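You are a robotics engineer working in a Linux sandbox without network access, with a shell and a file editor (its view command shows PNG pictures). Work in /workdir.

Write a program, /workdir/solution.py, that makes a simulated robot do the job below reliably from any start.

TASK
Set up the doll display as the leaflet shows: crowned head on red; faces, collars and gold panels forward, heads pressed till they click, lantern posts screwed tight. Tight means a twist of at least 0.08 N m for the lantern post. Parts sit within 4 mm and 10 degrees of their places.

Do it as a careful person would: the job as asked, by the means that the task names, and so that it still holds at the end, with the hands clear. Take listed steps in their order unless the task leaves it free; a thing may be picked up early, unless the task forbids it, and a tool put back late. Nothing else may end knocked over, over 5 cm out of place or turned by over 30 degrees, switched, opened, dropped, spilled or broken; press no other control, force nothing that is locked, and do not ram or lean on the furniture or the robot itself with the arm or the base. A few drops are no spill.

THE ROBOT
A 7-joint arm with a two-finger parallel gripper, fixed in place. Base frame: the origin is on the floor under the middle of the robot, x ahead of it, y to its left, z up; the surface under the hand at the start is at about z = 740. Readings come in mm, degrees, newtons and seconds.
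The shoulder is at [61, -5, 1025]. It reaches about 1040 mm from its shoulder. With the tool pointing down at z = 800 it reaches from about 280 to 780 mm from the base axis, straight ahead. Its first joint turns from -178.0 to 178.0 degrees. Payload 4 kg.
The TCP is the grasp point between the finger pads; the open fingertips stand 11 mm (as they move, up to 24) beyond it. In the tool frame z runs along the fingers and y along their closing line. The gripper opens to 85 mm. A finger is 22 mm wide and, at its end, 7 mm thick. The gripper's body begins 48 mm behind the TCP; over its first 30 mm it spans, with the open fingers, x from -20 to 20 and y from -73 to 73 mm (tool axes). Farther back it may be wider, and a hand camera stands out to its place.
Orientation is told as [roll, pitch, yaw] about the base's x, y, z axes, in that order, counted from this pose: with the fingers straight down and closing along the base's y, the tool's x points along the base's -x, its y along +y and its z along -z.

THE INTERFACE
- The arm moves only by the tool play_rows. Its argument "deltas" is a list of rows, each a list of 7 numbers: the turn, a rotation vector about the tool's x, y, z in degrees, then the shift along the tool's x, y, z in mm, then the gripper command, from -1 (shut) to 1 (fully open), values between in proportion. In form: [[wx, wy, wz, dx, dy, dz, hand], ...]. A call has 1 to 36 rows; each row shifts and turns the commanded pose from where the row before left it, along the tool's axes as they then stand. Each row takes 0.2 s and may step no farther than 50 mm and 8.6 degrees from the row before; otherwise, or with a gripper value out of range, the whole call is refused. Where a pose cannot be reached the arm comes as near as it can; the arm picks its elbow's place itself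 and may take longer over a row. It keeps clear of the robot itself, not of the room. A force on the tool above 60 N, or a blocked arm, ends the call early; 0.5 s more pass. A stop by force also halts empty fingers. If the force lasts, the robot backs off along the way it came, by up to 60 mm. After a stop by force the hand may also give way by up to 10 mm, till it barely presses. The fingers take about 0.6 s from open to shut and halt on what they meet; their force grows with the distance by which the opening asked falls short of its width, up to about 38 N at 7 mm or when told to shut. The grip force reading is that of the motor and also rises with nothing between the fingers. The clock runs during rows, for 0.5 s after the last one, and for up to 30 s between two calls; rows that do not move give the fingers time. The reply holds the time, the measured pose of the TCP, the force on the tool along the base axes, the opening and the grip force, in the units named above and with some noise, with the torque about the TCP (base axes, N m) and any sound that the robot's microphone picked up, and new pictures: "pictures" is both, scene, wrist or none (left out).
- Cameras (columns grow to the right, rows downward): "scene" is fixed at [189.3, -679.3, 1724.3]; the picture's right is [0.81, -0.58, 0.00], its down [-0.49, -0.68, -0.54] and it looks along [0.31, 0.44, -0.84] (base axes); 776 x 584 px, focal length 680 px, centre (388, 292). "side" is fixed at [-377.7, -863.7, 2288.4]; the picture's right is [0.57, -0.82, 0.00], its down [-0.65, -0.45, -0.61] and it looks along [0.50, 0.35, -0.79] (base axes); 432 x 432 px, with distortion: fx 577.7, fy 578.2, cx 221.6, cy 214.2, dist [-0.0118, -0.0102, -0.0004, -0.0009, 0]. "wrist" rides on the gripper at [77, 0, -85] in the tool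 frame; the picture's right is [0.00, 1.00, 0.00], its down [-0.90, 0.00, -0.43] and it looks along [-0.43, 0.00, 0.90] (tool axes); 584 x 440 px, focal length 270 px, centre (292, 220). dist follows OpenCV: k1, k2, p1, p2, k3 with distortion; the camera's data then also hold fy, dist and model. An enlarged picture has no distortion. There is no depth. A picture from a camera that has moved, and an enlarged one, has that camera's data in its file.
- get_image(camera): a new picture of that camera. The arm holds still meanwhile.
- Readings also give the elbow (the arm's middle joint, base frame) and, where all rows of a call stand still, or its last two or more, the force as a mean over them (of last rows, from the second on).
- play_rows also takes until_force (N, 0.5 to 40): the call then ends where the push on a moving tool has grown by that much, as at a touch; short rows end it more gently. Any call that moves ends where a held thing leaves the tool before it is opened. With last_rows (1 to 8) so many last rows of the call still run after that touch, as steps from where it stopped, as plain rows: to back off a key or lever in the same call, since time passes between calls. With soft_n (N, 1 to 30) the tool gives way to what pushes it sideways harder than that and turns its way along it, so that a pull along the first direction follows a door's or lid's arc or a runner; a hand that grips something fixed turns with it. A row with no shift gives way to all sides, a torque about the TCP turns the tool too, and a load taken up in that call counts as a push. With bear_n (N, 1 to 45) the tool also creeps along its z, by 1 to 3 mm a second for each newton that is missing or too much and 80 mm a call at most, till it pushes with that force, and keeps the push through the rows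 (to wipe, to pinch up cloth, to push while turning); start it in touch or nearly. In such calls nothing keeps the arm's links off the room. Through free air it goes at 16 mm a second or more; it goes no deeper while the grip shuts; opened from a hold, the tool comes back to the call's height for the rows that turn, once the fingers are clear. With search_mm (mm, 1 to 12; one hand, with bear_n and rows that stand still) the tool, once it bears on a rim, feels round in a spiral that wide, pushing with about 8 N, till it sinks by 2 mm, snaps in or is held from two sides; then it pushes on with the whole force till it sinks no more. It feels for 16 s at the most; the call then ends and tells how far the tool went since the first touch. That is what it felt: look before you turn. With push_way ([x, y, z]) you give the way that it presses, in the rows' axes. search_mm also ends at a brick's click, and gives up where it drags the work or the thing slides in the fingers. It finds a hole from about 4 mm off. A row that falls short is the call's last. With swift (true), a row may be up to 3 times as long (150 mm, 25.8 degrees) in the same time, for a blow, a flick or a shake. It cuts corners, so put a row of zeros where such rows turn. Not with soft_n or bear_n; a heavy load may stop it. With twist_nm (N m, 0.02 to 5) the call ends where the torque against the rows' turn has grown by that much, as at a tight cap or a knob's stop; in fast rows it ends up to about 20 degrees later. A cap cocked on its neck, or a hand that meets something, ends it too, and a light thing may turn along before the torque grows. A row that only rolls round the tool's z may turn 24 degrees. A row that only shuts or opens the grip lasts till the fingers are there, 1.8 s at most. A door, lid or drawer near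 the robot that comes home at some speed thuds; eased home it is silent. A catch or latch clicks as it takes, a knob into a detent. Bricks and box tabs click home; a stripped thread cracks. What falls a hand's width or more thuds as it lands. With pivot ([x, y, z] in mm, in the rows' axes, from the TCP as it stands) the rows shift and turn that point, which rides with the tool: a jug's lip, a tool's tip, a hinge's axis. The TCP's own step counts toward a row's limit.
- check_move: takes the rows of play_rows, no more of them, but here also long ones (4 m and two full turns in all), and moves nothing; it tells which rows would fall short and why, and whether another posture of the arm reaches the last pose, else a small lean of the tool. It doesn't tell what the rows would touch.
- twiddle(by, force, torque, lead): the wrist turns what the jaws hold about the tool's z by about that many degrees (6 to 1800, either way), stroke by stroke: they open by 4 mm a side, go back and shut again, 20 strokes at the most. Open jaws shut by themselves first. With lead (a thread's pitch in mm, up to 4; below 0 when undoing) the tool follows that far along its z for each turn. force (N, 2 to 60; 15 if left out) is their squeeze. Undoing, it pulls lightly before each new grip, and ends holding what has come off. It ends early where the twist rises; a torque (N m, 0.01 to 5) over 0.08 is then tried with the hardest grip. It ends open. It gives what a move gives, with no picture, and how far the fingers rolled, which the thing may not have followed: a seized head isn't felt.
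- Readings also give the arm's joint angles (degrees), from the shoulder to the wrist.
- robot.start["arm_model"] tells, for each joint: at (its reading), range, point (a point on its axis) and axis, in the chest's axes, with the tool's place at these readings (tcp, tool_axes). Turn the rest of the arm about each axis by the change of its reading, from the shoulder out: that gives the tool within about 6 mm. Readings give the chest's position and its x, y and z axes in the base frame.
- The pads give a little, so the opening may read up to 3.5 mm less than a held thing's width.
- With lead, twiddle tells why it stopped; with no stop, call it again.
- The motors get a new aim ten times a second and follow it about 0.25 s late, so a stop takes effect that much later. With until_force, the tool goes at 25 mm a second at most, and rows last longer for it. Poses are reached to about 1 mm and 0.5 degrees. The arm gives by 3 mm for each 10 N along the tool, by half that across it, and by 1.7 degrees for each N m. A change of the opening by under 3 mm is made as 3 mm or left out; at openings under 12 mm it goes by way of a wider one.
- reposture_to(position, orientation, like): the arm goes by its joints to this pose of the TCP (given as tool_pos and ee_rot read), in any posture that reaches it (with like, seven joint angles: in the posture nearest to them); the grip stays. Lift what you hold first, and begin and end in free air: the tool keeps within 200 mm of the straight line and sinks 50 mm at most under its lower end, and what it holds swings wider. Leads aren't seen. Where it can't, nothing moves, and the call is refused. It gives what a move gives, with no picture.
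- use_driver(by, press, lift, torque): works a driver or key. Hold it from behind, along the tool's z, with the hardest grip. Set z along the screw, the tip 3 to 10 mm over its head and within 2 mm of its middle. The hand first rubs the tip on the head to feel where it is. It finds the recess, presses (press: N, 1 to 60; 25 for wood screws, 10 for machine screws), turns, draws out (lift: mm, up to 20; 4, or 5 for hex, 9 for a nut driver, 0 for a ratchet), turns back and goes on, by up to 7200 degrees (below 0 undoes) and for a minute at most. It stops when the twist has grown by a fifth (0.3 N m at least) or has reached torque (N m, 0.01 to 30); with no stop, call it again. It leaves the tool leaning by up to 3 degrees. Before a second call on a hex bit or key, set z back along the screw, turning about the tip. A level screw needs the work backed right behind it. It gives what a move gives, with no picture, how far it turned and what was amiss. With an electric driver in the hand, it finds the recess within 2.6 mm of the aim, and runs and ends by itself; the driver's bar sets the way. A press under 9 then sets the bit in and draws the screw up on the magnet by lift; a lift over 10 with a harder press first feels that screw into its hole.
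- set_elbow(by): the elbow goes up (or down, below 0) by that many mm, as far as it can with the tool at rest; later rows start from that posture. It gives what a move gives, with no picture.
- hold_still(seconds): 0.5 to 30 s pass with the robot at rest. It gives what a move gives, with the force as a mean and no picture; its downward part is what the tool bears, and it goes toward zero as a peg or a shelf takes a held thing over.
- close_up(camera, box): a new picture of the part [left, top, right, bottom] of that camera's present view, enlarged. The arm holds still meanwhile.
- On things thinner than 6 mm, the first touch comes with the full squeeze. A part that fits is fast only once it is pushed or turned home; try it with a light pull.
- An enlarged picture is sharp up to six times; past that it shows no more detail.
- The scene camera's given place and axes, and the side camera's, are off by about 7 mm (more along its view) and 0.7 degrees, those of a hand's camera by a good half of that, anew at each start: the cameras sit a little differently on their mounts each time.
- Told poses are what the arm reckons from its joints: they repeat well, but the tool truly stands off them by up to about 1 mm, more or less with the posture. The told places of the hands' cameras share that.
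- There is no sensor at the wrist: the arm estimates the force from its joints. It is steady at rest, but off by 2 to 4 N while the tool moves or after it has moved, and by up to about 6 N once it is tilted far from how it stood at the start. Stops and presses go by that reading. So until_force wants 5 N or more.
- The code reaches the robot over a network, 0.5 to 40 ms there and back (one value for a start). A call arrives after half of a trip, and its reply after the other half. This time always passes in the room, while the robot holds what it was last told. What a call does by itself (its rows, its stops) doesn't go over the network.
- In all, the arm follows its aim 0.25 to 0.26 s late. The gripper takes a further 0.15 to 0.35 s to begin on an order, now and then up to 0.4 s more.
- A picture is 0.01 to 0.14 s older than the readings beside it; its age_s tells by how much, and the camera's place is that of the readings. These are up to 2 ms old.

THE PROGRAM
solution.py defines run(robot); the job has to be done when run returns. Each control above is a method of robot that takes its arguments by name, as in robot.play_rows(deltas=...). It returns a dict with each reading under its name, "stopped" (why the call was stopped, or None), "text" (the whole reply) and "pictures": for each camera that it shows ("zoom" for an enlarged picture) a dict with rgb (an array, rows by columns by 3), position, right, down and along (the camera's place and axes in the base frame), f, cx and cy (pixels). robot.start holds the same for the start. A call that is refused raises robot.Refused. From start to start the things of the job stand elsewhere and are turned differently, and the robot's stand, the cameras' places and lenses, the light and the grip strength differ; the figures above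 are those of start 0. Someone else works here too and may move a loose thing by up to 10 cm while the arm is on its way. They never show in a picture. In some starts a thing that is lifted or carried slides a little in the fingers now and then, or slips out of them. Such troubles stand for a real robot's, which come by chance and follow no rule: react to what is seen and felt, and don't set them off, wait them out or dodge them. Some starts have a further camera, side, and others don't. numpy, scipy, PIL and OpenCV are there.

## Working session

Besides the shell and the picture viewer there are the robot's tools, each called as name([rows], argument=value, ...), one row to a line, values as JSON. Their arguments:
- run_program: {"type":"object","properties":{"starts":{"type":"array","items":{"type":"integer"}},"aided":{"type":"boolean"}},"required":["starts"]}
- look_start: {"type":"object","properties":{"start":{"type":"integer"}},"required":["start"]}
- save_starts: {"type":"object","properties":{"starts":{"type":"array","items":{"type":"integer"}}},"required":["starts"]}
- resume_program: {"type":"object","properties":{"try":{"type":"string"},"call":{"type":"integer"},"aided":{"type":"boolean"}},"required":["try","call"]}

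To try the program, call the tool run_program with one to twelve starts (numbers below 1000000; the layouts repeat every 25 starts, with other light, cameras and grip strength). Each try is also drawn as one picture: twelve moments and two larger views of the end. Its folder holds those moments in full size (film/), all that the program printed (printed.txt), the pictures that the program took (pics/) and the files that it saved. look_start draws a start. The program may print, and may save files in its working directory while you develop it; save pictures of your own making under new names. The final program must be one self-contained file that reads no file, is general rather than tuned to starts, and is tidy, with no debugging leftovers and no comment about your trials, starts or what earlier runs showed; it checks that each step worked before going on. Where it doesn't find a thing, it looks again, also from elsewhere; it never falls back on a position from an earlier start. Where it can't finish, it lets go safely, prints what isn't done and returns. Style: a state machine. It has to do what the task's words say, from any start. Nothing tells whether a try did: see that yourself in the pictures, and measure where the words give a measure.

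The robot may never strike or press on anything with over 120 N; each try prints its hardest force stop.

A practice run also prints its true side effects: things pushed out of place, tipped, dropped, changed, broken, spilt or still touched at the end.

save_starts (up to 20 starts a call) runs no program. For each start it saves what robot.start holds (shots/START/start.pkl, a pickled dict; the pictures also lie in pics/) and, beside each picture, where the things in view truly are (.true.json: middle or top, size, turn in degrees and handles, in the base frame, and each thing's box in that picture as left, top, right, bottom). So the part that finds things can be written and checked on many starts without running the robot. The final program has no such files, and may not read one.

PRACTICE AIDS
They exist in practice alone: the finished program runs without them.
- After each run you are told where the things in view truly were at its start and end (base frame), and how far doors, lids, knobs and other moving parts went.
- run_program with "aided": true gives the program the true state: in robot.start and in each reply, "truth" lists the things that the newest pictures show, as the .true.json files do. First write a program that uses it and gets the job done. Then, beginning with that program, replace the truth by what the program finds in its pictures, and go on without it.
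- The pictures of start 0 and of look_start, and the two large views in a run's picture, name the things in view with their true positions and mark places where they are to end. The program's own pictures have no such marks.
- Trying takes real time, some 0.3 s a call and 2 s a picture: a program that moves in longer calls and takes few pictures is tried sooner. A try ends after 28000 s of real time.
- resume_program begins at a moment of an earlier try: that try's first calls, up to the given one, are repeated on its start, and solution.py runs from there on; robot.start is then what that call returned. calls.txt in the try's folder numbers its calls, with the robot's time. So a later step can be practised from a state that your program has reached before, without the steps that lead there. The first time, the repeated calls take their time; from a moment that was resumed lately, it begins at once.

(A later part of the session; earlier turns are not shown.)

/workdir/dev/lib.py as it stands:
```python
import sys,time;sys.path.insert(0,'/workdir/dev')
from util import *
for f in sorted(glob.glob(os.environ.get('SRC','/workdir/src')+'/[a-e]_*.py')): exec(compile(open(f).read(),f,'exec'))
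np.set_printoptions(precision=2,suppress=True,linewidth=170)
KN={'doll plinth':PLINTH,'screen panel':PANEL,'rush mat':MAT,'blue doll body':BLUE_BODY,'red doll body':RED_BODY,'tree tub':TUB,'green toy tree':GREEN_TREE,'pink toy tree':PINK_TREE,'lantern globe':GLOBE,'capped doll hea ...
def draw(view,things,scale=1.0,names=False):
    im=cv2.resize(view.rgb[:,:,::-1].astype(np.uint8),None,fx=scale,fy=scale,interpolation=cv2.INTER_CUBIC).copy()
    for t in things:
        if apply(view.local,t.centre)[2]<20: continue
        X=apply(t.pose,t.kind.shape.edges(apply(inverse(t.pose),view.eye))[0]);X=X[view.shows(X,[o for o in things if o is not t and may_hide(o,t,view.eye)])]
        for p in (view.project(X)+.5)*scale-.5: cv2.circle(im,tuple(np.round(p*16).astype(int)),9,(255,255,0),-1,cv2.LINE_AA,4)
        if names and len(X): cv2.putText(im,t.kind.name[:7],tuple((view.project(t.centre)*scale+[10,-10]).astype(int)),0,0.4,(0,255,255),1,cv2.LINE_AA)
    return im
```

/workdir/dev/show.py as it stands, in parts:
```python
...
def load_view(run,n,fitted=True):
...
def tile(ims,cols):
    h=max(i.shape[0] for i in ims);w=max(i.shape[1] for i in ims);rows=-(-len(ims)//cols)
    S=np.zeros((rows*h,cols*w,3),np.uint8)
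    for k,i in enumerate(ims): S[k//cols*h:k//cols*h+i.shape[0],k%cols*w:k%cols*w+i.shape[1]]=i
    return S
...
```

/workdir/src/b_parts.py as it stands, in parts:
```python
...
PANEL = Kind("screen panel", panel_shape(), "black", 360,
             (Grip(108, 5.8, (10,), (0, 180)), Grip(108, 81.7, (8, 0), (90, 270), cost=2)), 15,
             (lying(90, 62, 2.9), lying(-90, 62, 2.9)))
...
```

```bash
cd /workdir && sed -n 271,540p src/d_vision.py; cat dev/hooks.py dev/mk.sh
```

```text
    thing.pose = at(step)
    merit = sum(w * sight.merit(thing.pose[None], 0.4)[:, 0] for w, sight in zip(weights, seen))
    return np.sqrt(np.prod(np.maximum(merit, 0)) * min(1, extents[-1] / extents[0]))


def best_fit(thing, views, things, spreads, frame=None):
    """Fits a thing with each of these spreads, and keeps the first result unless a later one is clearly better."""
    start, quality, pose = thing.pose, 0.0, thing.pose
    for spread in spreads:
        thing.pose = start
        trial = fit(thing, views, things, spread, frame)
        if trial > 1.08 * quality:
            quality, pose = trial, thing.pose
    thing.pose = pose
    return quality


def fit_held(part, view, things, grip):
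    """Fits a part that is in the fingers, where it may have slid or swung."""
    def frame():
        return shift(*apply(part.pose, (0, 0, grip.height)) - view.tool[:3, 3]) @ view.tool

    start, pivot, results = part.pose, frame(), [(0.0, 0.0, part.pose)]
    for sunk, swung in ((0, 0), (0, 12), (0, -12), (5, 0), (10, 0), (5, 25), (5, -25), (16, 0)):
        part.pose = raised(pivot @ turn("y", swung) @ inverse(pivot) @ start, -sunk)
        if sunk or swung:
            fit(part, [view], things, (3, 0.7, 3, 2, 7, 2), frame())
        quality = fit(part, [view], things, (1.5, 0.7, 1.5, 2, 3, 2), frame())
        for sight in sights(part, [view], things, 1):
            results.append((sight.snugness(part.pose) * quality * (1 if sunk or swung else 1.25), quality, part.pose))
    _, quality, part.pose = max(results, key=lambda result: result[0])
    return quality


def spin(thing, views, things, step=5):
    """Turns a thing about its own axis to where its colours agree best."""
    poses = np.array([thing.pose @ turn("z", angle) for angle in range(0, 360, step)])
    patches = Patches(thing, riders_of(thing, things), 6000)
    agreed, weight = sum(patches.agreement(poses, view) for view in views)
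    thing.pose = poses[np.argmax(agreed / (weight + 1e-6))]


def read_face(head, view, things):
    """Turns a head about its own axis, by a little, to where its eyes and hairline agree best with a view."""
    angles, heights = np.reshape(np.meshgrid(np.arange(-90, 91), (16.2, 16.5, 16.8, 19)), (2, -1))
    points = apply(head.pose, around(np.sqrt(14.7 ** 2 - (heights - 15.8) ** 2), angles, heights))
    facing = np.sum(unit(points - apply(head.pose, (0, 0, 15.8))) * unit(view.eye - points), axis=1)
    weights = np.maximum(facing - 0.3, 0) * view.shows(points, [thing for thing in things if thing is not head])
    levels = view.rgb.mean(axis=2).ravel()[view.cells(points)]
    if weights.any():
        dark, light = np.percentile(levels[weights > 0], (5, 95))
        turns = np.array(sorted(np.arange(-15, 15.1, 0.5), key=abs))
        aside = np.abs(angles - turns[:, None])
        skin = np.minimum(62 - aside, np.where(heights < 18, np.abs(aside - 24) - 9, np.inf)).clip(-1, 1)
        if light > 2 * dark:
            head.pose = head.pose @ turn("z", turns[np.argmax(skin @ (weights * (levels - (dark + light) / 2)))])


def pinpoint(part, view, things):
    """Fits a part that rests near its present pose, but may be turned anyhow about its own axis."""
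    end_on = part.kind in HEADS and angle_between(view.eye - part.centre, part.pose[:3, 2]) < 45
    for _ in range(2 if part.kind.period == 360 and part.kind is not PANEL else 0):
        if not end_on:
            spin(part, [view], things)
        fit(part, [view], things, leeway(part, 1.5, 5))
    return fit(part, [view], things, leeway(part, 1, 3))


def is_crowned(head, view, things):
    """Whether a head wears the crown; None if its top does not show."""
    patches, gold = Patches(Thing(CROWNED_HEAD, head.pose), [], 6000, view, things), MATERIALS.index("gold")
    ratings = view.ratings[gold, view.cells(patches.points[patches.materials == gold], head.pose)]
    return ratings.mean() > 33 if len(ratings) > 15 else None


def is_gone(thing, view, things):
    """Whether a view shows that a thing is no longer in its place."""
    return any(sight.patches.share > 0.4 and sight.scale > 0.55 and sight.merit(thing.pose[None], 2.0).sum() < 0.35
               for sight in sights(thing, [view], things, 1))


def free_frame(thing):
    """An upright frame at the point about which a thing turns; its x runs along the axis of one that lies."""
    pivot = apply(thing.pose, (0, 0, thing.kind.grips[-1].height)) if thing.kind.grips else thing.centre
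    return shift(*pivot) @ turn("z", heading(thing.pose[:3, 2 if 30 < lean(thing.pose) < 150 else 0]))


def leeway(thing, shift_by, turn_by):
    """The spread for fitting a thing that rests on something."""
    if 30 < lean(thing.pose) < 150:
        rolls = thing.kind.period == 360 and thing.kind is not PANEL
        return shift_by, shift_by, 0.5, 2 * turn_by * rolls, 1.0 + 0.5 * turn_by * rolls, turn_by
    return shift_by, shift_by, 0, 0, 0, turn_by * (thing.kind.period > 0)


def ground(points, things):
    """The height of the flat top that lies under each point."""
    heights = np.full(np.shape(points)[:-1], TABLE_Z)
    for thing in things:
        if thing.kind in (PLINTH, BLOCK):
            above = (np.abs(apply(inverse(thing.pose), points)[..., :2]) < thing.kind.shape.bounds[1, :2]).all(axis=-1)
            heights = np.where(above, thing.pose[2, 3] + (20 if thing.kind is BLOCK else 0), heights)
    return heights


def recognise(thing, views, things, rests, reach):
    """Fits a thing that is near its present place, in any of these ways of resting and turned anyhow."""
    kind, (x, y, _) = thing.kind, apply(thing.pose, thing.kind.patch)
    patches, best_views = Patches(thing, riders_of(thing, things), 300), by_sight(thing, views)[:3]
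    rests = np.array([shift(*-apply(rest, kind.patch)[:2]) @ rest for rest in rests])
    count, height = 3000, ground(thing.centre, [other for other in things if other is not thing])
    steps, ways = np.tile([x, y, height, 0, 0, 0], (count, 1)), RANDOM.integers(len(rests), size=count)
    spread = np.array([reach, reach, 0, 0, 0, 360])
    for stage in range(3):
        steps = steps + RANDOM.normal(size=(count, 6)) * spread
        poses = motion(steps) @ rests[ways]
        agreed, weight = sum(patches.agreement(poses, view) for view in best_views)
        merit = agreed / (weight + 0.1 * weight.max() + 1e-6)
        order, count = np.argsort(-merit)[:150], 1500
        steps, ways = np.repeat(steps[order], 10, axis=0), np.repeat(ways[order], 10)
        spread = np.array([reach / 4, reach / 4, 0, 0, 0, 16]) / (1 + stage)
    tried, results = [], [(0.0, thing.pose)]
    for k in order[merit[order] > max(0.25, 0.85 * merit.max())]:
        if len(tried) < 4 and all(mismatch(kind, poses[k], pose)[1] > 40 for pose in tried):
            thing.pose = poses[k]
            tried.append(poses[k])
            results.append((fit(thing, views, things, leeway(thing, 2 + kind.shape.radius / 16, 10)), thing.pose))
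    quality, thing.pose = max(results, key=lambda result: result[0])
    return quality


def floor_plan(height):
    """A grid of points over all that the arm reaches."""
    x, y = np.mgrid[-200:1100:CELL, -1000:1000:CELL]
    return np.stack([x, y, 0 * x + TABLE_Z + height], axis=-1)


def table_outline(views):
    """The corners of the table's top, as far as the views show it; the things on it may part it into several bare pieces."""
    grid, sums = floor_plan(0), 0
    for view in views:
        cells = view.cells(grid.reshape(-1, 3)).reshape(grid.shape[:2])
        sums += view.open[cells] * (view.ratings[0, cells] - 50.0)
    labels, _ = ndimage.label(ndimage.binary_opening(sums > 25, iterations=4))
    large = np.bincount(labels[labels > 0], minlength=1) > (120 / CELL) ** 2
    return cv2.convexHull(grid[large[labels], :2].astype(np.float32))


def inset(table, point):
    """How far a point lies within the table's outline."""
    return cv2.pointPolygonTest(table, (float(point[0]), float(point[1])), True)


def explained(view, things):
    """For each pixel, from 0 to 1, how surely it shows the table or one of these things."""
    clouds = [apply(thing.pose, thing.kind.shape.hull) for thing in things if thing.kind is not PLINTH]
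    known = view.ratings[0] / 100
    for pose in [thing.pose for thing in things if thing.kind is PLINTH]:
        felt = view.covered([apply(pose, rectangle(302, 162, np.eye(4))[0])])
        known = np.where(felt, view.ratings[MATERIALS.index("felt")] / 70, known + view.covered([apply(pose, PLINTH.shape.hull)]))
        clouds += [apply(pose, solid.surface(8.0)[0][:, :3]) for solid in PLINTH.shape.solids[1:]]
    return np.clip(known + view.covered(clouds), 0, 1)


def spots(kind, views, things, table):
    """Places where a patch of a kind's colour stands apart and is none of the known things, the best first."""
    grid = floor_plan(0)
    grid[..., 2] = ground(grid, things) + apply(kind.rests[0], kind.patch)[2] + 5
    sums = np.zeros((3, grid.size // 3))
    for view in views:
        cells = view.cells(grid.reshape(-1, 3))
        shown = view.open[cells]
        cells = cells[shown]
        known = explained(view, things)[cells]
        patch = np.maximum(view.ratings[MATERIALS.index(kind.colour), cells] / 100, 0) * (1 - known)
        sums[:, shown] += [patch, known, np.ones(len(known))]
    patch, known = (sums[:2] / np.maximum(sums[2], 1)).reshape(2, *grid.shape[:2])
    top = cv2.fillConvexPoly(np.zeros(patch.shape), ((table[:, 0] - grid[0, 0, :2]) / CELL)[:, ::-1].astype(np.int32), 1)
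    patch, known = patch * top, np.maximum(known, 1 - top)
    span = int(min(kind.shape.radius + 20, 130) / CELL)
    response = ndimage.gaussian_filter(patch, kind.patch_radius / CELL / 2) * (0.05 + ndimage.uniform_filter(known, 2 * span) ** 2)
    peaks = (response == ndimage.maximum_filter(response, span)) & (response > 0.01)
    return grid[peaks][np.argsort(-response[peaks])]


def overlap(thing, things):
    """The share of a thing's surface that lies within other things."""
    points = apply(thing.pose, thing.kind.shape.surface(4.0)[0][::3])
    points = (points + thing.centre) / 2
    return np.mean(np.any([solid.contains(apply(inverse(other.pose), points))
                           for other in things for solid in other.kind.shape.solids] + [points[:, 2] < TABLE_Z], axis=0))


def discover(lost, views, things, table, usual=True):
    """Looks for those of the things whose places are unknown, and places the ones that it finds."""
    options = []
    for kind, thing in {thing.kind: thing for thing in lost}.items():
        for spot in spots(kind, views, present(things), table)[:sum(other.kind is kind for other in lost) + 4]:
            for rests, odds in zip(kind.rest_groups, (1,) if usual else (1, 0.9)):
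                thing.place = shift(*spot[:2] - apply(rests[0], kind.patch)[:2], TABLE_Z) @ rests[0]
                quality = recognise(thing, views, present(things), rests, 5 + kind.patch_radius / 3)
                options.append((odds * quality, kind, thing.place))
                thing.place = None
    for quality, kind, pose in sorted(options, key=lambda option: -option[0]):
        thing = next((thing for thing in lost if thing.kind is kind and not thing.known), None)
        if thing and quality > GOOD and overlap(Thing(kind, pose), present(things)) < 0.2:
            thing.place = pose


def present(things):
    return [thing for thing in things if thing.known]


def calibrate(plinth, views, least):
    """The camera's true mount on the hand and the plinth's pose, from at least so many views of the plinth."""
    matches = []
    for view in views:
        seen = Thing(PLINTH, plinth.pose)
        if fit(seen, [view], [], (5, 5, 5, 0.4, 0.4, 1)) > FAIR:
            sight = Sight(seen, view, [])
            if sight.patches.share > 0.35:
                matches.append((view, *sight.match(seen.pose, 1.5)))
    if len(matches) < least:
        raise Trouble("the plinth did not show well enough to calibrate the camera")

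    def model(x):
        return CAMERA @ motion(x[:6]), nudged(plinth.pose, [*x[6:8], 0, 0, 0, x[8]])

    def misses(x):
        mount, pose = model(x)
        rows = [np.sum((pixels - view.project(points, inverse(view.tool @ mount) @ pose)) * normals, axis=1)
                for view, points, pixels, normals in matches]
        return np.concatenate(rows + [x / [1, 1, 1, 0.1, 0.1, 0.1, 9, 9, 9]])

    x = least_squares(misses, np.zeros(9), loss="soft_l1").x
    return model(x)


class Camera:
    """The camera on the hand."""

    def __init__(self, arm):
        self.arm, self.mount, self.tone = arm, CAMERA, np.full(3, 128.0)

    def wide(self, things):
        view = View(self.arm.picture(), self.arm.pose, self.arm.gap, self.mount)
        tone = view.table_tone(things)
        self.tone = self.tone if tone is None else tone
        view.set_tone(self.tone)
        return view

    def zoom(self, wide, thing):
        """An enlarged view of a thing, from where the wide one was taken."""
        pixels, size = wide.project(apply(thing.pose, thing.kind.shape.hull)), np.array(wide.rgb.shape[1::-1])
        extent = size * np.clip(np.max((np.ptp(pixels, axis=0) + 16 * wide.scale(thing.centre)) / size), 1 / 6, 1)
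        corner = np.clip((pixels.min(axis=0) + pixels.max(axis=0) - extent) / 2, 0, size - extent)
        left, top, right, bottom = box = np.r_[corner, corner + extent].astype(int).tolist()
        view = View(self.arm.picture(box), self.arm.pose, self.arm.gap, self.mount)
        view.set_tone(wide.tone * view.rgb.mean() / wide.rgb[top:bottom, left:right].mean())
        return view


# ======== development hooks
import time, pickle, os, sys, traceback
np.set_printoptions(precision=1, suppress=True, linewidth=200)
LOG = open('log.txt', 'w', buffering=1); os.makedirs('v', exist_ok=True); DEV = dict(n=0, t0=time.time(), b=None)
LIMIT = 4200; PATCH = lambda b: None
KINDS = {k.name: k for k in list(globals().values()) if isinstance(k, Kind)}
def log(*a): print('%4d %5.0f' % (DEV['n'], DEV['b'].arm.reply.get('clock', 0)), *a, file=LOG)
def world(b):
    T = b.fixtures + b.parts
    return [(t.kind.name, t.place, None if t.holder is None else 'arm' if t.holder is b.arm else T.index(t.holder)) for t in T]
def wrap_state(name):
    f = getattr(Builder, name)
    def g(self):
        DEV['b'] = self; t = time.process_time(); log('==', name, self.job.kind.name if name != 'choose' else '')
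        if name in ('choose', 'carry', 'screw', 'inspect'):
            T = self.fixtures + self.parts
            pickle.dump(dict(world=world(self), jobs=[(T.index(j.part) if j.part else None, j.placed, j.done) for j in self.jobs], mount=self.camera.mount, tone=self.camera.tone, table=self.table, opening=self.arm.opening, state=name, job=self.jobs.index(self.job),
                             transfer=self.transfer and (self.job.kind.grips.index(self.transfer.grip) if self.transfer.grip in self.job.kind.grips else 0, self.transfer.grasp, self.transfer.goal, self.transfer.gaps),
                             goal=self.goal and (self.goal.place, self.goal.holder and T.index(self.goal.holder))), open('v/state%04d.pkl' % DEV['n'], 'wb'))
        try: r = f(self)
        except Exception as e:
            log('  !!', repr(e), '' if isinstance(e, Trouble) else traceback.format_exc()); raise
        if name == 'plan':
            tr = self.transfer; g = tr.grasp
            log('  plan', self.goal.holder.kind.name if self.goal.holder else 'table', 'w', tr.grip.width, 'gaps', tr.gaps, 'cost %.1f' % tr.cost, 'tilt', round(180 - lean(self.job.part.pose @ g)), round(180 - lean(tr.goal @ g)), 'cpu %.1f' % (time.process_time() - t))
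        if name in ('survey', 'search'): log('  lost', [t.kind.name for t in self.lost], 'cpu %.1f' % (time.process_time() - t), 'mount', difference(inverse(CAMERA) @ self.camera.mount, np.eye(4)))
        return r
    setattr(Builder, name, g)
for _n in 'survey search choose plan approach grip carry insert slot_in press release verify turn_head screw recover inspect give_up report unwind wiggle'.split(): wrap_state(_n)
def wrap_fit(name):
    f = globals()[name]
    def g(thing, views, things, *a, **k):
        top = sys._getframe(1).f_code.co_name not in ('best_fit', 'recognise', 'calibrate', 'fit_held', 'pinpoint'); before = thing.pose
        q = f(thing, views, things, *a, **k); views = views if isinstance(views, list) else [views]
        if top: log('  %s %s q=%s' % (name, thing.kind.name, q and round(q, 2)), 'view', [getattr(v, 'id', 0) for v in views][:3], 'moved', difference(thing.pose, before) if name != 'fit_held' else difference(inverse(views[0].tool) @ thing.pose, inverse(views[0].tool) @ before))
        if top and len(views) == 1 and name != 'spin': DEV.setdefault('fits', []).append((views[0].id, thing.kind.name, before, thing.pose)); pickle.dump(DEV['fits'], open('v/fits.pkl', 'wb'))
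        return q
    globals()[name] = g
for _n in ('fit', 'best_fit', 'pinpoint', 'fit_held'): wrap_fit(_n)
def wrap_cam(name):
    f = getattr(Camera, name)
    def g(self, *a):
        v = f(self, *a); v.id = DEV['n']; p = DEV['pic']
        pickle.dump(dict(pic=dict(jpg=cv2.imencode('.png', p['rgb'])[1], f=p['f'], cx=p['cx'], cy=p['cy']), pose=v.tool, gap=self.arm.gap, mount=self.mount, tone=v.tone, world=world(DEV['b'])), open('v/%04d.pkl' % v.id, 'wb'))
        return v
    setattr(Camera, name, g)
wrap_cam('wide'); wrap_cam('zoom')
class Spy:
    def __init__(s, r): s.r = r; s.start = r.start; s.Refused = r.Refused
    def __getattr__(s, name):
        def g(**k):
            if time.time() - DEV['t0'] > LIMIT: raise KeyboardInterrupt('dev wall-clock guard')
            r = getattr(s.r, name)(**k); DEV['n'] += 1
            if name in ('get_image', 'close_up'): DEV['pic'] = list(r['pictures'].values())[0]
            b = DEV['b']; extra = ''
            if name == 'play_rows' and 'until_force' in k and b.holding:
                P = shift(*r['tool_pos']); P[:3, :3] = Rotation.from_euler('xyz', r['ee_rot'], degrees=True).as_matrix() @ FLIP[:3, :3]
                extra = difference(inverse(b.goal.pose) @ P @ b.job.part.place, np.eye(4))
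            if name in ('set_elbow', 'reposture_to') or r.get('stopped') or r.get('heard') or 'until_force' in k or (name == 'play_rows' and not np.any(np.array(k['deltas'])[:, :6])):
                log('   ', name[:5], k.get('until_force', ''), extra, 'F', r['contact_force'], 'Tz', r['torque'][2], 'gap', r['finger_gap'], 'q3', r['joint angles'][2], np.round(r['joint angles']).astype(int) if name != 'play_rows' else '', 'HEARD ' + str(r['heard']) if r.get('heard') else '', str(r['stopped'] or '')[:50])
            return r
        return g
def restore(b, run, n):
    S = pickle.load(open('/workdir/runs/%s/v/state%04d.pkl' % (run, n), 'rb')); T = b.fixtures + b.parts; DEV['n'] = n
    for t, (_, place, h) in zip(T, S['world']): t.place, t.holder = place, None if h is None else b.arm if h == 'arm' else T[h]
    for j, (p, placed, done) in zip(b.jobs, S['jobs']): j.part, j.placed, j.done = None if p is None else T[p], placed, done
    b.camera.mount, b.camera.tone, b.table, b.arm.opening, b.job, b.set_up = S['mount'], S['tone'], S['table'], S['opening'], b.jobs[S['job']], True
    if S['transfer']: b.transfer = Transfer(b.job.kind.grips[S['transfer'][0]], *S['transfer'][1:], 0)
    if S['goal']: b.goal = Thing(b.job.kind, S['goal'][0], None if S['goal'][1] is None else T[S['goal'][1]])
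    b.jobs[-3:] = sorted(b.jobs[-3:], key=lambda job: job.seat[0, 3] * apply(inverse(b.plinth.pose), SHOULDER)[0])
    first = getattr(b, S['state']); b.survey = first; PATCH(b)
def run(robot):
    b = DEV['b'] = Builder(Spy(robot))
    if RESUME: restore(b, *RESUME)
    if STOP: setattr(b, STOP, lambda: None)
    try: b.run()
    finally: log('end real %.0f cpu %.0f' % (time.time() - DEV['t0'], time.process_time())); pickle.dump((world(b), b.table), open('v/end.pkl', 'wb'))
# mk.sh [RESUME tuple] [STOP state] [extra file]
cd /workdir; cat src/[a-f]_*.py dev/hooks.py $3 > solution.py; echo "RESUME=${1:-None}; STOP=${2:-None}" >> solution.py; python -m py_compile solution.py
```

```bash
cd /workdir && cat dev/brief.sh dev/from.sh dev/show.py; grep -n "screen panel" runs/031_start123/log.txt | head -30
```

```text
# brief.sh RUN [from] [to] : the log without the routine lines
awk -v a=${2:-0} -v b=${3:-99999} '$1>=a && $1<=b' /workdir/runs/$1/log.txt | grep -v '== \(choose\|plan\|approach\|grip\|carry\|insert\|release\|verify\|recover\)' | grep -v 'play_   F\|set_e\|play_ 9.0\|  fit plinth' | sed -e 's/stopped in row.*//; s/view \[[0-9]*\] moved//; s/q3 .*[0-9]  //; s/Tz [-0-9.]* //; s/  */ /g; s/\[ /[/g; s/play_ //; s/ -\?0\. / 0 /g; s/ -\?0\. / 0 /g' | cut -c1-130
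# from.sh RUN pattern [lines] : brief log from the first line matching the pattern
n=$(grep -m1 "$2" /workdir/runs/$1/log.txt | awk '{print $1}'); bash /workdir/dev/brief.sh $1 $n | head -${3:-50}
"""show.py RUN cols scale n1 n2 ... : views with the model drawn over them (fitted poses where recorded)"""
from lib import *
KINDS={k.name:k for k in list(globals().values()) if isinstance(k,Kind)}
class FakeArm:
    def __init__(s,pose): s.pose=pose
def load_view(run,n,fitted=True):
    D=pickle.load(open('/workdir/runs/%s/v/%04d.pkl'%(run,n),'rb'));p=D['pic']
    v=View(dict(rgb=cv2.imdecode(p['jpg'],1),f=p['f'],cx=p['cx'],cy=p['cy']),D['pose'],D['gap'],D['mount']);v.set_tone(D['tone']);v.id=n;v.gap=D['gap']
    T=[Thing(KINDS[k],place) for k,place,h in D['world']];arm=FakeArm(D['pose'])
    for t,(k,place,h) in zip(T,D['world']): t.holder=None if h is None else arm if h=='arm' else T[h]
    v.fitted=[]
    f='/workdir/runs/%s/v/fits.pkl'%run
    if fitted and os.path.exists(f):
        for i,name,before,after in pickle.load(open(f,'rb')):
            if i==n:
                c=[t for t in T if t.known and t.kind.name==name]
                if c:
                    t=min(c,key=lambda t:np.linalg.norm(t.pose[:3,3]-before[:3,3]));t.pose=after;v.fitted.append(t)
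    return v,T
def tile(ims,cols):
    h=max(i.shape[0] for i in ims);w=max(i.shape[1] for i in ims);rows=-(-len(ims)//cols)
    S=np.zeros((rows*h,cols*w,3),np.uint8)
    for k,i in enumerate(ims): S[k//cols*h:k//cols*h+i.shape[0],k%cols*w:k%cols*w+i.shape[1]]=i
    return S
if __name__=='__main__':
    cols,scale=int(sys.argv[2]),float(sys.argv[3]);ims=[];run=sys.argv[1]
    for a in sys.argv[4:]:
        if '_start' in a: run=a;continue
        raw=a.endswith('r');n=int(a.rstrip('r'))
        v,T=load_view(run,n);im=draw(v,[] if raw else present(T),scale)
        cv2.putText(im,run[4:]+' '+str(n),(5,16),0,0.55,(0,255,255),1,cv2.LINE_AA);ims.append(im)
    cv2.imwrite('/tmp/s.png',tile(ims,cols))
378: 477   744 == plan screen panel
380: 477   744 == approach screen panel
383: 481   749   pinpoint screen panel q=0.75 view [481] moved [ 0.3  0.2 -0.  -0.   0.   0.1]
384: 481   749 == grip screen panel
387: 486   756 == carry screen panel
389: 489   760   fit_held screen panel q=0.66 view [489] moved [ 0.4  1.1  1.2 -0.5  0.5 -0.3]
390: 489   760 == slot_in screen panel
393: 494   770 == release screen panel
395: 496   772 == verify screen panel
397: 500   782   best_fit screen panel q=0.85 view [500] moved [ 0.2  0.6 -0.3  0.3 -0.3  0.3]
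399: 500   782 == plan screen panel
401: 500   782 == approach screen panel
403: 503   788   pinpoint screen panel q=0.65 view [503] moved [-0.1  1.   0.   0.  -0.   0.2]
404: 503   788 == grip screen panel
407: 508   794 == carry screen panel
409: 510   799 == slot_in screen panel
412: 515   808 == release screen panel
414: 517   811 == verify screen panel
417: 522   826   best_fit screen panel q=0.89 view [522] moved [ 0.3 -0.7 -0.1 -0.1 -0.1  0.1]
419: 522   826 == plan screen panel
421: 522   826 == approach screen panel
424: 526   835   pinpoint screen panel q=0.8 view [526] moved [-0.2 -0.9  0.   0.  -0.  -0.5]
425: 526   835 == grip screen panel
428: 531   841 == carry screen panel
430: 533   846 == slot_in screen panel
439: 555   868 == recover screen panel
441: 556   869 == plan screen panel
443: 556   869 == carry screen panel
445: 558   873 == slot_in screen panel
447: 558   873 == recover screen panel
```

```bash
cd /workdir && sed -n 419,500p runs/031_start123/log.txt | cut -c1-190; ls runs/031_start123/v | tail -40 | tr '\n' ' '; sed -n 526,562p runs/031_start123/calls.txt | cut -c1-220
```

```text
 522   826 == plan screen panel
 522   826   plan plinth w 5.8 gaps (27.8, 27.8) cost 0.5 tilt 0 0 cpu 0.0
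 522   826 == approach screen panel
 524   834     set_e   F [-0.9, -0.7, -0.6] Tz 0.01 gap 27.5 q3 -16.2 [ 23  62 -16  28  14  91  73]  
 525   835   best_fit rack q=0.67 view [525] moved [ 0.2  0.1  0.  -0.   0.   0.2]
 526   835   pinpoint screen panel q=0.8 view [526] moved [-0.2 -0.9  0.   0.  -0.  -0.5]
 526   835 == grip screen panel
 529   837     play_ 9.0  F [-1.4, 0.1, 1.4] Tz 0.15 gap 27.5 q3 -16.3   
 530   838     play_   F [-1.3, 0.0, 1.8] Tz 0.14 gap 6.1 q3 -16.3   
 531   841 == carry screen panel
 533   846   best_fit plinth q=0.7 view [533] moved [-0.7  0.6 -0.   0.  -0.   0.5]
 533   846 == slot_in screen panel
 536   848     play_ 7.0 [-9.3  3.5 42.   0.6 15.6  0.4] F [-0.9, -0.6, 0.9] Tz 0.07 gap 6.1 q3 -19.6   stopped in row 4: the force on the tool changed by
 539   851     play_ 7.0 [-5.1  4.2 40.4  0.6 14.7  0. ] F [-1.7, -0.7, -0.3] Tz -0.06 gap 6.1 q3 -19.0   stopped in row 4: the force on the tool changed by
 542   854     play_ 7.0 [-5.1  1.3 39.5  0.4 14.9  0.3] F [-1.1, -1.1, -0.2] Tz -0.06 gap 6.1 q3 -19.3   stopped in row 4: the force on the tool changed by
 545   857     play_ 7.0 [-4.1  4.5 39.   0.3 14.8  0.4] F [-0.2, -3.3, 0.8] Tz 0.16 gap 6.1 q3 -19.2   stopped in row 4: the force on the tool changed by
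 548   860     play_ 7.0 [-3.8  0.3 38.5  0.3 14.9  0.2] F [-0.3, -2.0, -0.9] Tz -0.01 gap 6.1 q3 -19.4   stopped in row 4: the force on the tool changed by
 551   862     play_ 7.0 [-3.9  5.6 38.4  0.4 14.9 -0. ] F [0.2, -0.9, -0.5] Tz 0.02 gap 6.1 q3 -19.3   stopped in row 4: the force on the tool changed by
 554   865     play_ 7.0 [-3.5 -0.4 37.2  0.4 14.5 -0. ] F [0.8, -2.0, 0.4] Tz 0.13 gap 6.1 q3 -19.3   stopped in row 4: the force on the tool changed by
 555   868   !! Trouble('it did not go into its place') 
 555   868 == recover screen panel
 556   869 == choose 
 556   869 == plan screen panel
 556   869   plan plinth w 5.8 gaps (27.8, 27.8) cost -0.1 tilt 15 0 cpu 0.0
 556   869 == carry screen panel
 558   873   best_fit plinth q=0.67 view [558] moved [ 1.   0.1  0.   0.   0.  -0.5]
 558   873 == slot_in screen panel
 558   873   !! Trouble('there is no room to lean it') 
 558   873 == recover screen panel
 559   875 == choose 
 559   875 == plan screen panel
 559   875   plan plinth w 5.8 gaps (27.8, 27.8) cost -0.1 tilt 0 0 cpu 0.0
 559   875 == carry screen panel
 561   876   best_fit plinth q=0.71 view [561] moved [-0.  -0.   0.   0.   0.  -0.2]
 561   876 == slot_in screen panel
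 561   876   !! Trouble('there is no room to lean it') 
 561   876 == recover screen panel
 562   878 == choose 
 562   878 == plan screen panel
 562   878   plan rack w 5.8 gaps (27.8, 27.8) cost 0.3 tilt 0 0 cpu 0.0
 562   878 == carry screen panel
 564   883   best_fit rack q=0.62 view [564] moved [ 0.4  0.9  0.   0.  -0.  -0.3]
 564   883 == slot_in screen panel
 567   885     play_ 7.0 [-23.    4.3  48.9   0.7  15.5  -0.3] F [0.4, 0.0, 2.3] Tz 0.05 gap 6.5 q3 -23.8   stopped in row 4: the force on the tool changed by
 570   888     play_ 7.0 [-28.6   2.6  45.3   0.3  15.1   0.2] F [-1.2, -1.0, 0.2] Tz 0.04 gap 6.1 q3 -23.6   stopped in row 6: the force on the tool changed by
 573   891     play_ 7.0 [-21.9   0.6  44.7   0.2  14.5  -0.1] F [0.1, 0.8, -0.4] Tz 0.19 gap 6.1 q3 -23.3   stopped in row 4: the force on the tool changed by
 576   894     play_ 7.0 [-25.6   3.5  42.9   0.3  14.9   0.2] F [-1.3, -0.2, -0.5] Tz 0.14 gap 6.1 q3 -23.4   stopped in row 5: the force on the tool changed by
 579   897     play_ 7.0 [-21.7  -0.5  43.    0.   14.8  -0.2] F [-0.4, 0.8, -0.6] Tz 0.16 gap 6.1 q3 -23.4   stopped in row 5: the force on the tool changed by
 582   900     play_ 7.0 [-23.4   4.2  42.4   0.2  15.1   0.2] F [-1.5, 0.3, 0.7] Tz 0.04 gap 6.5 q3 -23.5   stopped in row 5: the force on the tool changed by
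 585   903     play_ 7.0 [-20.8  -1.6  42.1   0.1  14.9  -0.3] F [0.4, 0.5, 1.6] Tz 0.06 gap 6.1 q3 -23.4   stopped in row 4: the force on the tool changed by
 586   906   !! Trouble('it did not go into its place') 
 586   906 == recover screen panel
 586   906 == choose 
 586   906 == plan screen panel
 586   906   plan rack w 5.8 gaps (27.8, 27.8) cost 0.4 tilt 15 0 cpu 0.0
 586   906 == carry screen panel
 588   908   best_fit rack q=0.62 view [588] moved [-0.1 -0.9  0.   0.  -0.  -0. ]
 588   908 == slot_in screen panel
 591   909     play_ 7.0 [-20.5   0.5  40.4   0.   15.1  -0.2] F [-0.9, 1.1, -0.6] Tz -0.01 gap 6.1 q3 -23.5   stopped in row 5: the force on the tool changed by
 594   912     play_ 7.0 [-22.1   1.3  39.7   0.1  14.8  -0.1] F [-0.6, 0.2, 1.0] Tz 0.11 gap 6.1 q3 -23.3   stopped in row 4: the force on the tool changed by
 597   915     play_ 7.0 [-22.5  -1.   40.   -0.3  15.1  -0.1] F [-2.0, 0.2, 1.4] Tz 0.08 gap 6.1 q3 -23.5   stopped in row 5: the force on the tool changed by
 600   918     play_ 7.0 [-22.2   4.4  39.8   0.5  15.    0.1] F [-0.5, -0.9, 1.0] Tz 0.13 gap 6.1 q3 -23.4   stopped in row 4: the force on the tool changed by
 603   921     play_ 7.0 [-23.3  -1.9  39.6   0.1  15.1  -0.1] F [1.0, -1.1, 1.5] Tz 0.02 gap 6.1 q3 -23.5   stopped in row 4: the force on the tool changed by
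 606   925     play_ 7.0 [-22.3   4.7  39.7   0.3  15.   -0. ] F [-1.9, -1.5, 0.6] Tz -0.01 gap 6.1 q3 -23.3   stopped in row 5: the force on the tool changed by
 609   929     play_ 7.0 [-23.5  -4.2  39.2  -0.3  14.9  -0. ] F [1.1, -0.7, 0.4] Tz 0.18 gap 6.1 q3 -23.4   stopped in row 5: the force on the tool changed by
 610   931   !! Trouble('it did not go into its place') 
 610   931 == recover screen panel
 610   931 == choose 
 610   931 == plan screen panel
 610   931   plan rack w 5.8 gaps (27.8, 27.8) cost 0.3 tilt 15 0 cpu 0.0
 610   931 == carry screen panel
 612   933   best_fit rack q=0.62 view [612] moved [-1.  -2.3  0.   0.  -0.   0.4]
 612   933 == slot_in screen panel
 615   935     play_ 7.0 [-21.2  -0.5  39.5  -0.2  14.6  -0.1] F [-0.9, -1.2, -1.3] Tz 0.0 gap 6.1 q3 -23.2   stopped in row 5: the force on the tool changed by
 618   938     play_ 7.0 [-22.8   1.5  39.5   0.3  15.    0.3] F [0.5, -1.4, -0.6] Tz 0.21 gap 6.1 q3 -23.5   stopped in row 5: the force on the tool changed by
 621   941     play_ 7.0 [-22.5  -1.2  39.4  -0.3  14.8  -0. ] F [1.7, -1.4, 0.1] Tz 0.17 gap 6.1 q3 -23.3   stopped in row 6: the force on the tool changed by
 623   944     play_ 7.0 [-22.1   2.5  39.7  -0.   15.1   0. ] F [-1.0, -0.5, 0.1] Tz 0.22 gap 6.1 q3 -23.4   stopped in row 5: the force on the tool changed by
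 626   948     play_ 7.0 [-22.4  -1.9  39.5  -0.3  15.   -0. ] F [1.3, 0.7, 0.1] Tz 0.01 gap 6.1 q3 -23.4   stopped in row 5: the force on the tool changed by
 629   951     play_ 7.0 [-22.8   5.2  39.6   0.6  15.2   0. ] F [-0.5, -1.4, 0.1] Tz 0.02 gap 6.1 q3 -23.4   stopped in row 5: the force on the tool changed by
 631   953     play_ 7.0 [-21.2  -2.3  39.2   0.   14.7  -0.1] F [-0.2, 0.8, -0.3] Tz 0.09 gap 6.1 q3 -23.3   stopped in row 4: the force on the tool changed by
 632   956   !! Trouble('it did not go into its place') 
 632   956 == recover screen panel
state0090.pkl state0150.pkl state0158.pkl state0178.pkl state0195.pkl state0254.pkl state0263.pkl state0273.pkl state0282.pkl state0294.pkl state0303.pkl state0314.pkl state0326.pkl state0338.pkl state0351.pkl state0366.pkl state0378.pkl state0401.pkl state0409.pkl state0418.pkl state0426.pkl state0435.pkl state0443.pkl state0459.pkl state0467.pkl state0477.pkl state0486.pkl state0500.pkl state0508.pkl state0522.pkl state0531.pkl state0556.pkl state0559.pkl state0562.pkl state0586.pkl state0610.pkl state0632.pkl state0656.pkl state0679.pkl state0701.pkl 526 835.3 s close_up
527 836.3 s play_rows
528 837.0 s play_rows
529 838.5 s play_rows
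530 839.7 s play_rows
531 840.8 s play_rows
532 845.9 s play_rows
533 845.9 s get_image
534 847.4 s play_rows
535 848.1 s play_rows
536 849.5 s play_rows
537 850.2 s play_rows
538 850.9 s play_rows
539 852.3 s play_rows
540 853.1 s play_rows
541 853.8 s play_rows
542 855.2 s play_rows
543 856.0 s play_rows
544 856.7 s play_rows
545 858.1 s play_rows
546 858.8 s play_rows
547 859.5 s play_rows
548 861.0 s play_rows
549 861.7 s play_rows
550 862.4 s play_rows
551 863.8 s play_rows
552 864.5 s play_rows
553 865.2 s play_rows
554 866.5 s play_rows
555 867.7 s play_rows
556 868.8 s play_rows
557 873.3 s play_rows
558 873.3 s get_image
559 874.8 s play_rows
560 876.2 s play_rows
561 876.2 s get_image
562 877.7 s play_rows
```

```bash
cd /workdir && python dev/show.py 031_start123 3 0.9 525 526 533 558 561 564 && echo ok; grep -i "panel" runs/031_start123/printed.txt | head; ls runs/031_start123 runs/031_start123/film
```

```text
ok
screen panel: it did not go into its place
screen panel: there is no room to lean it
screen panel: there is no room to lean it
screen panel: it did not go into its place
screen panel: it did not go into its place
screen panel: it did not go into its place
screen panel: it did not go into its place
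screen panel: it did not go into its place
screen panel: it did not go into its place
screen panel: it did not go into its place
runs/031_start123:
calls.txt
film
film.png
log.txt
pics
printed.txt
solution.py
v

runs/031_start123/film:
00_0s.png
01_38s.png
02_92s.png
03_133s.png
04_194s.png
05_272s.png
06_343s.png
07_473s.png
08_659s.png
09_811s.png
10_948s.png
11_1062s.png
```

View /tmp/s.png

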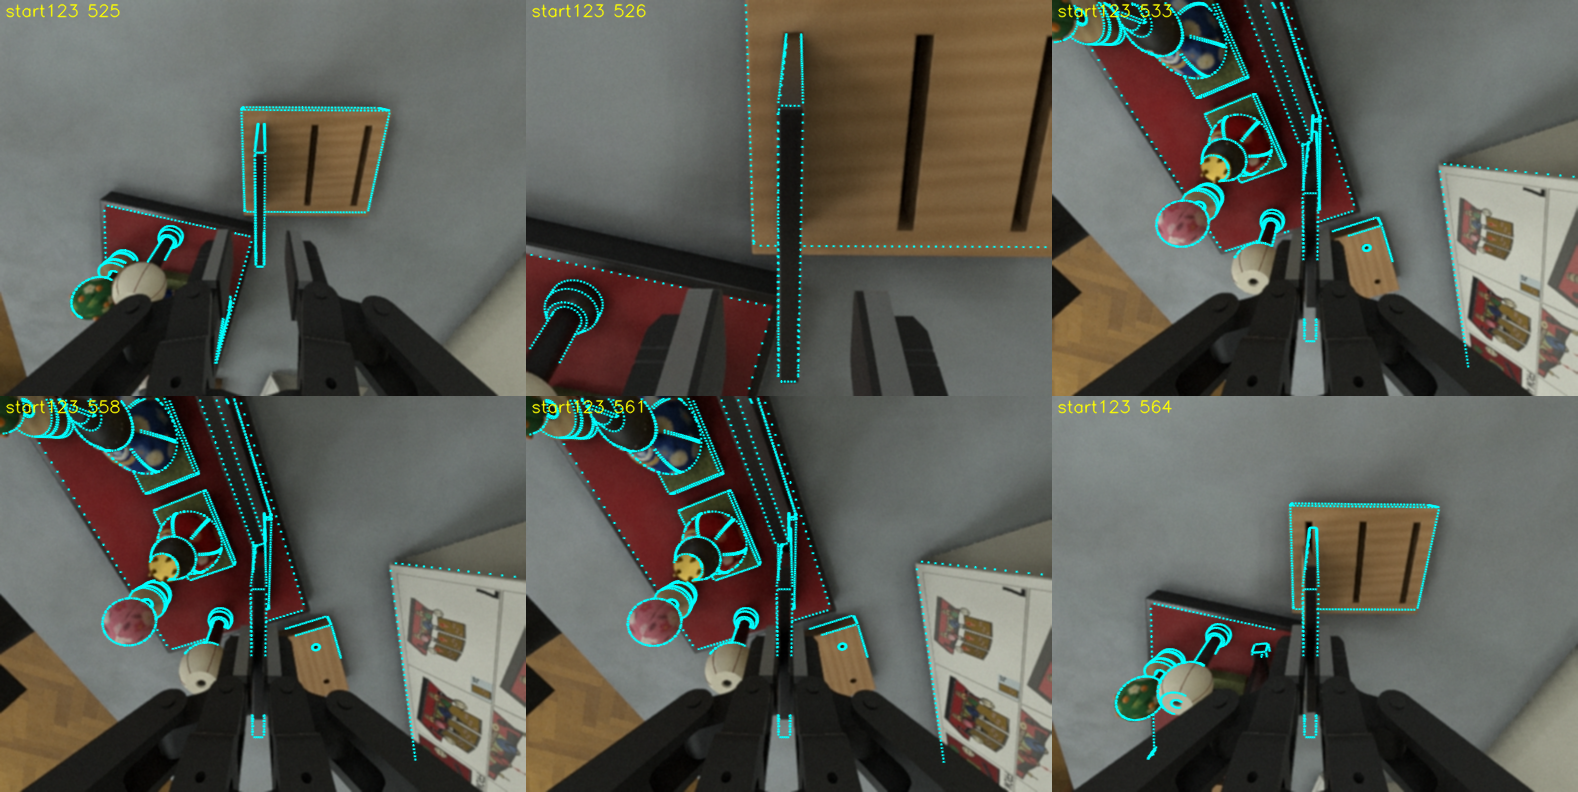

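```bash
cd /workdir && cat > dev/t_pan.py <<'E'
from show import *
ims=[]
for run,n in [('031_start123',510),('031_start123',533),('031_start123',558),('031_start123',564),('031_start123',588),('031_start123',612)]:
    v,T=load_view(run,n)
    p=[t for t in T if t.known and t.kind is PANEL and not isinstance(t.holder,Thing) and t.holder is not None][0]
    for things in ([],[p]):
        im=draw(v,things,3.0)
        ims.append(im[300:1200,780:980].copy()); cv2.putText(ims[-1],str(n),(5,16),0,0.55,(0,255,255),1,cv2.LINE_AA)
cv2.imwrite('/tmp/s.png',(255*(tile(ims,12)/255.)**0.6).astype(np.uint8))
E
cd dev && python t_pan.py
```

```text
(no output)
```

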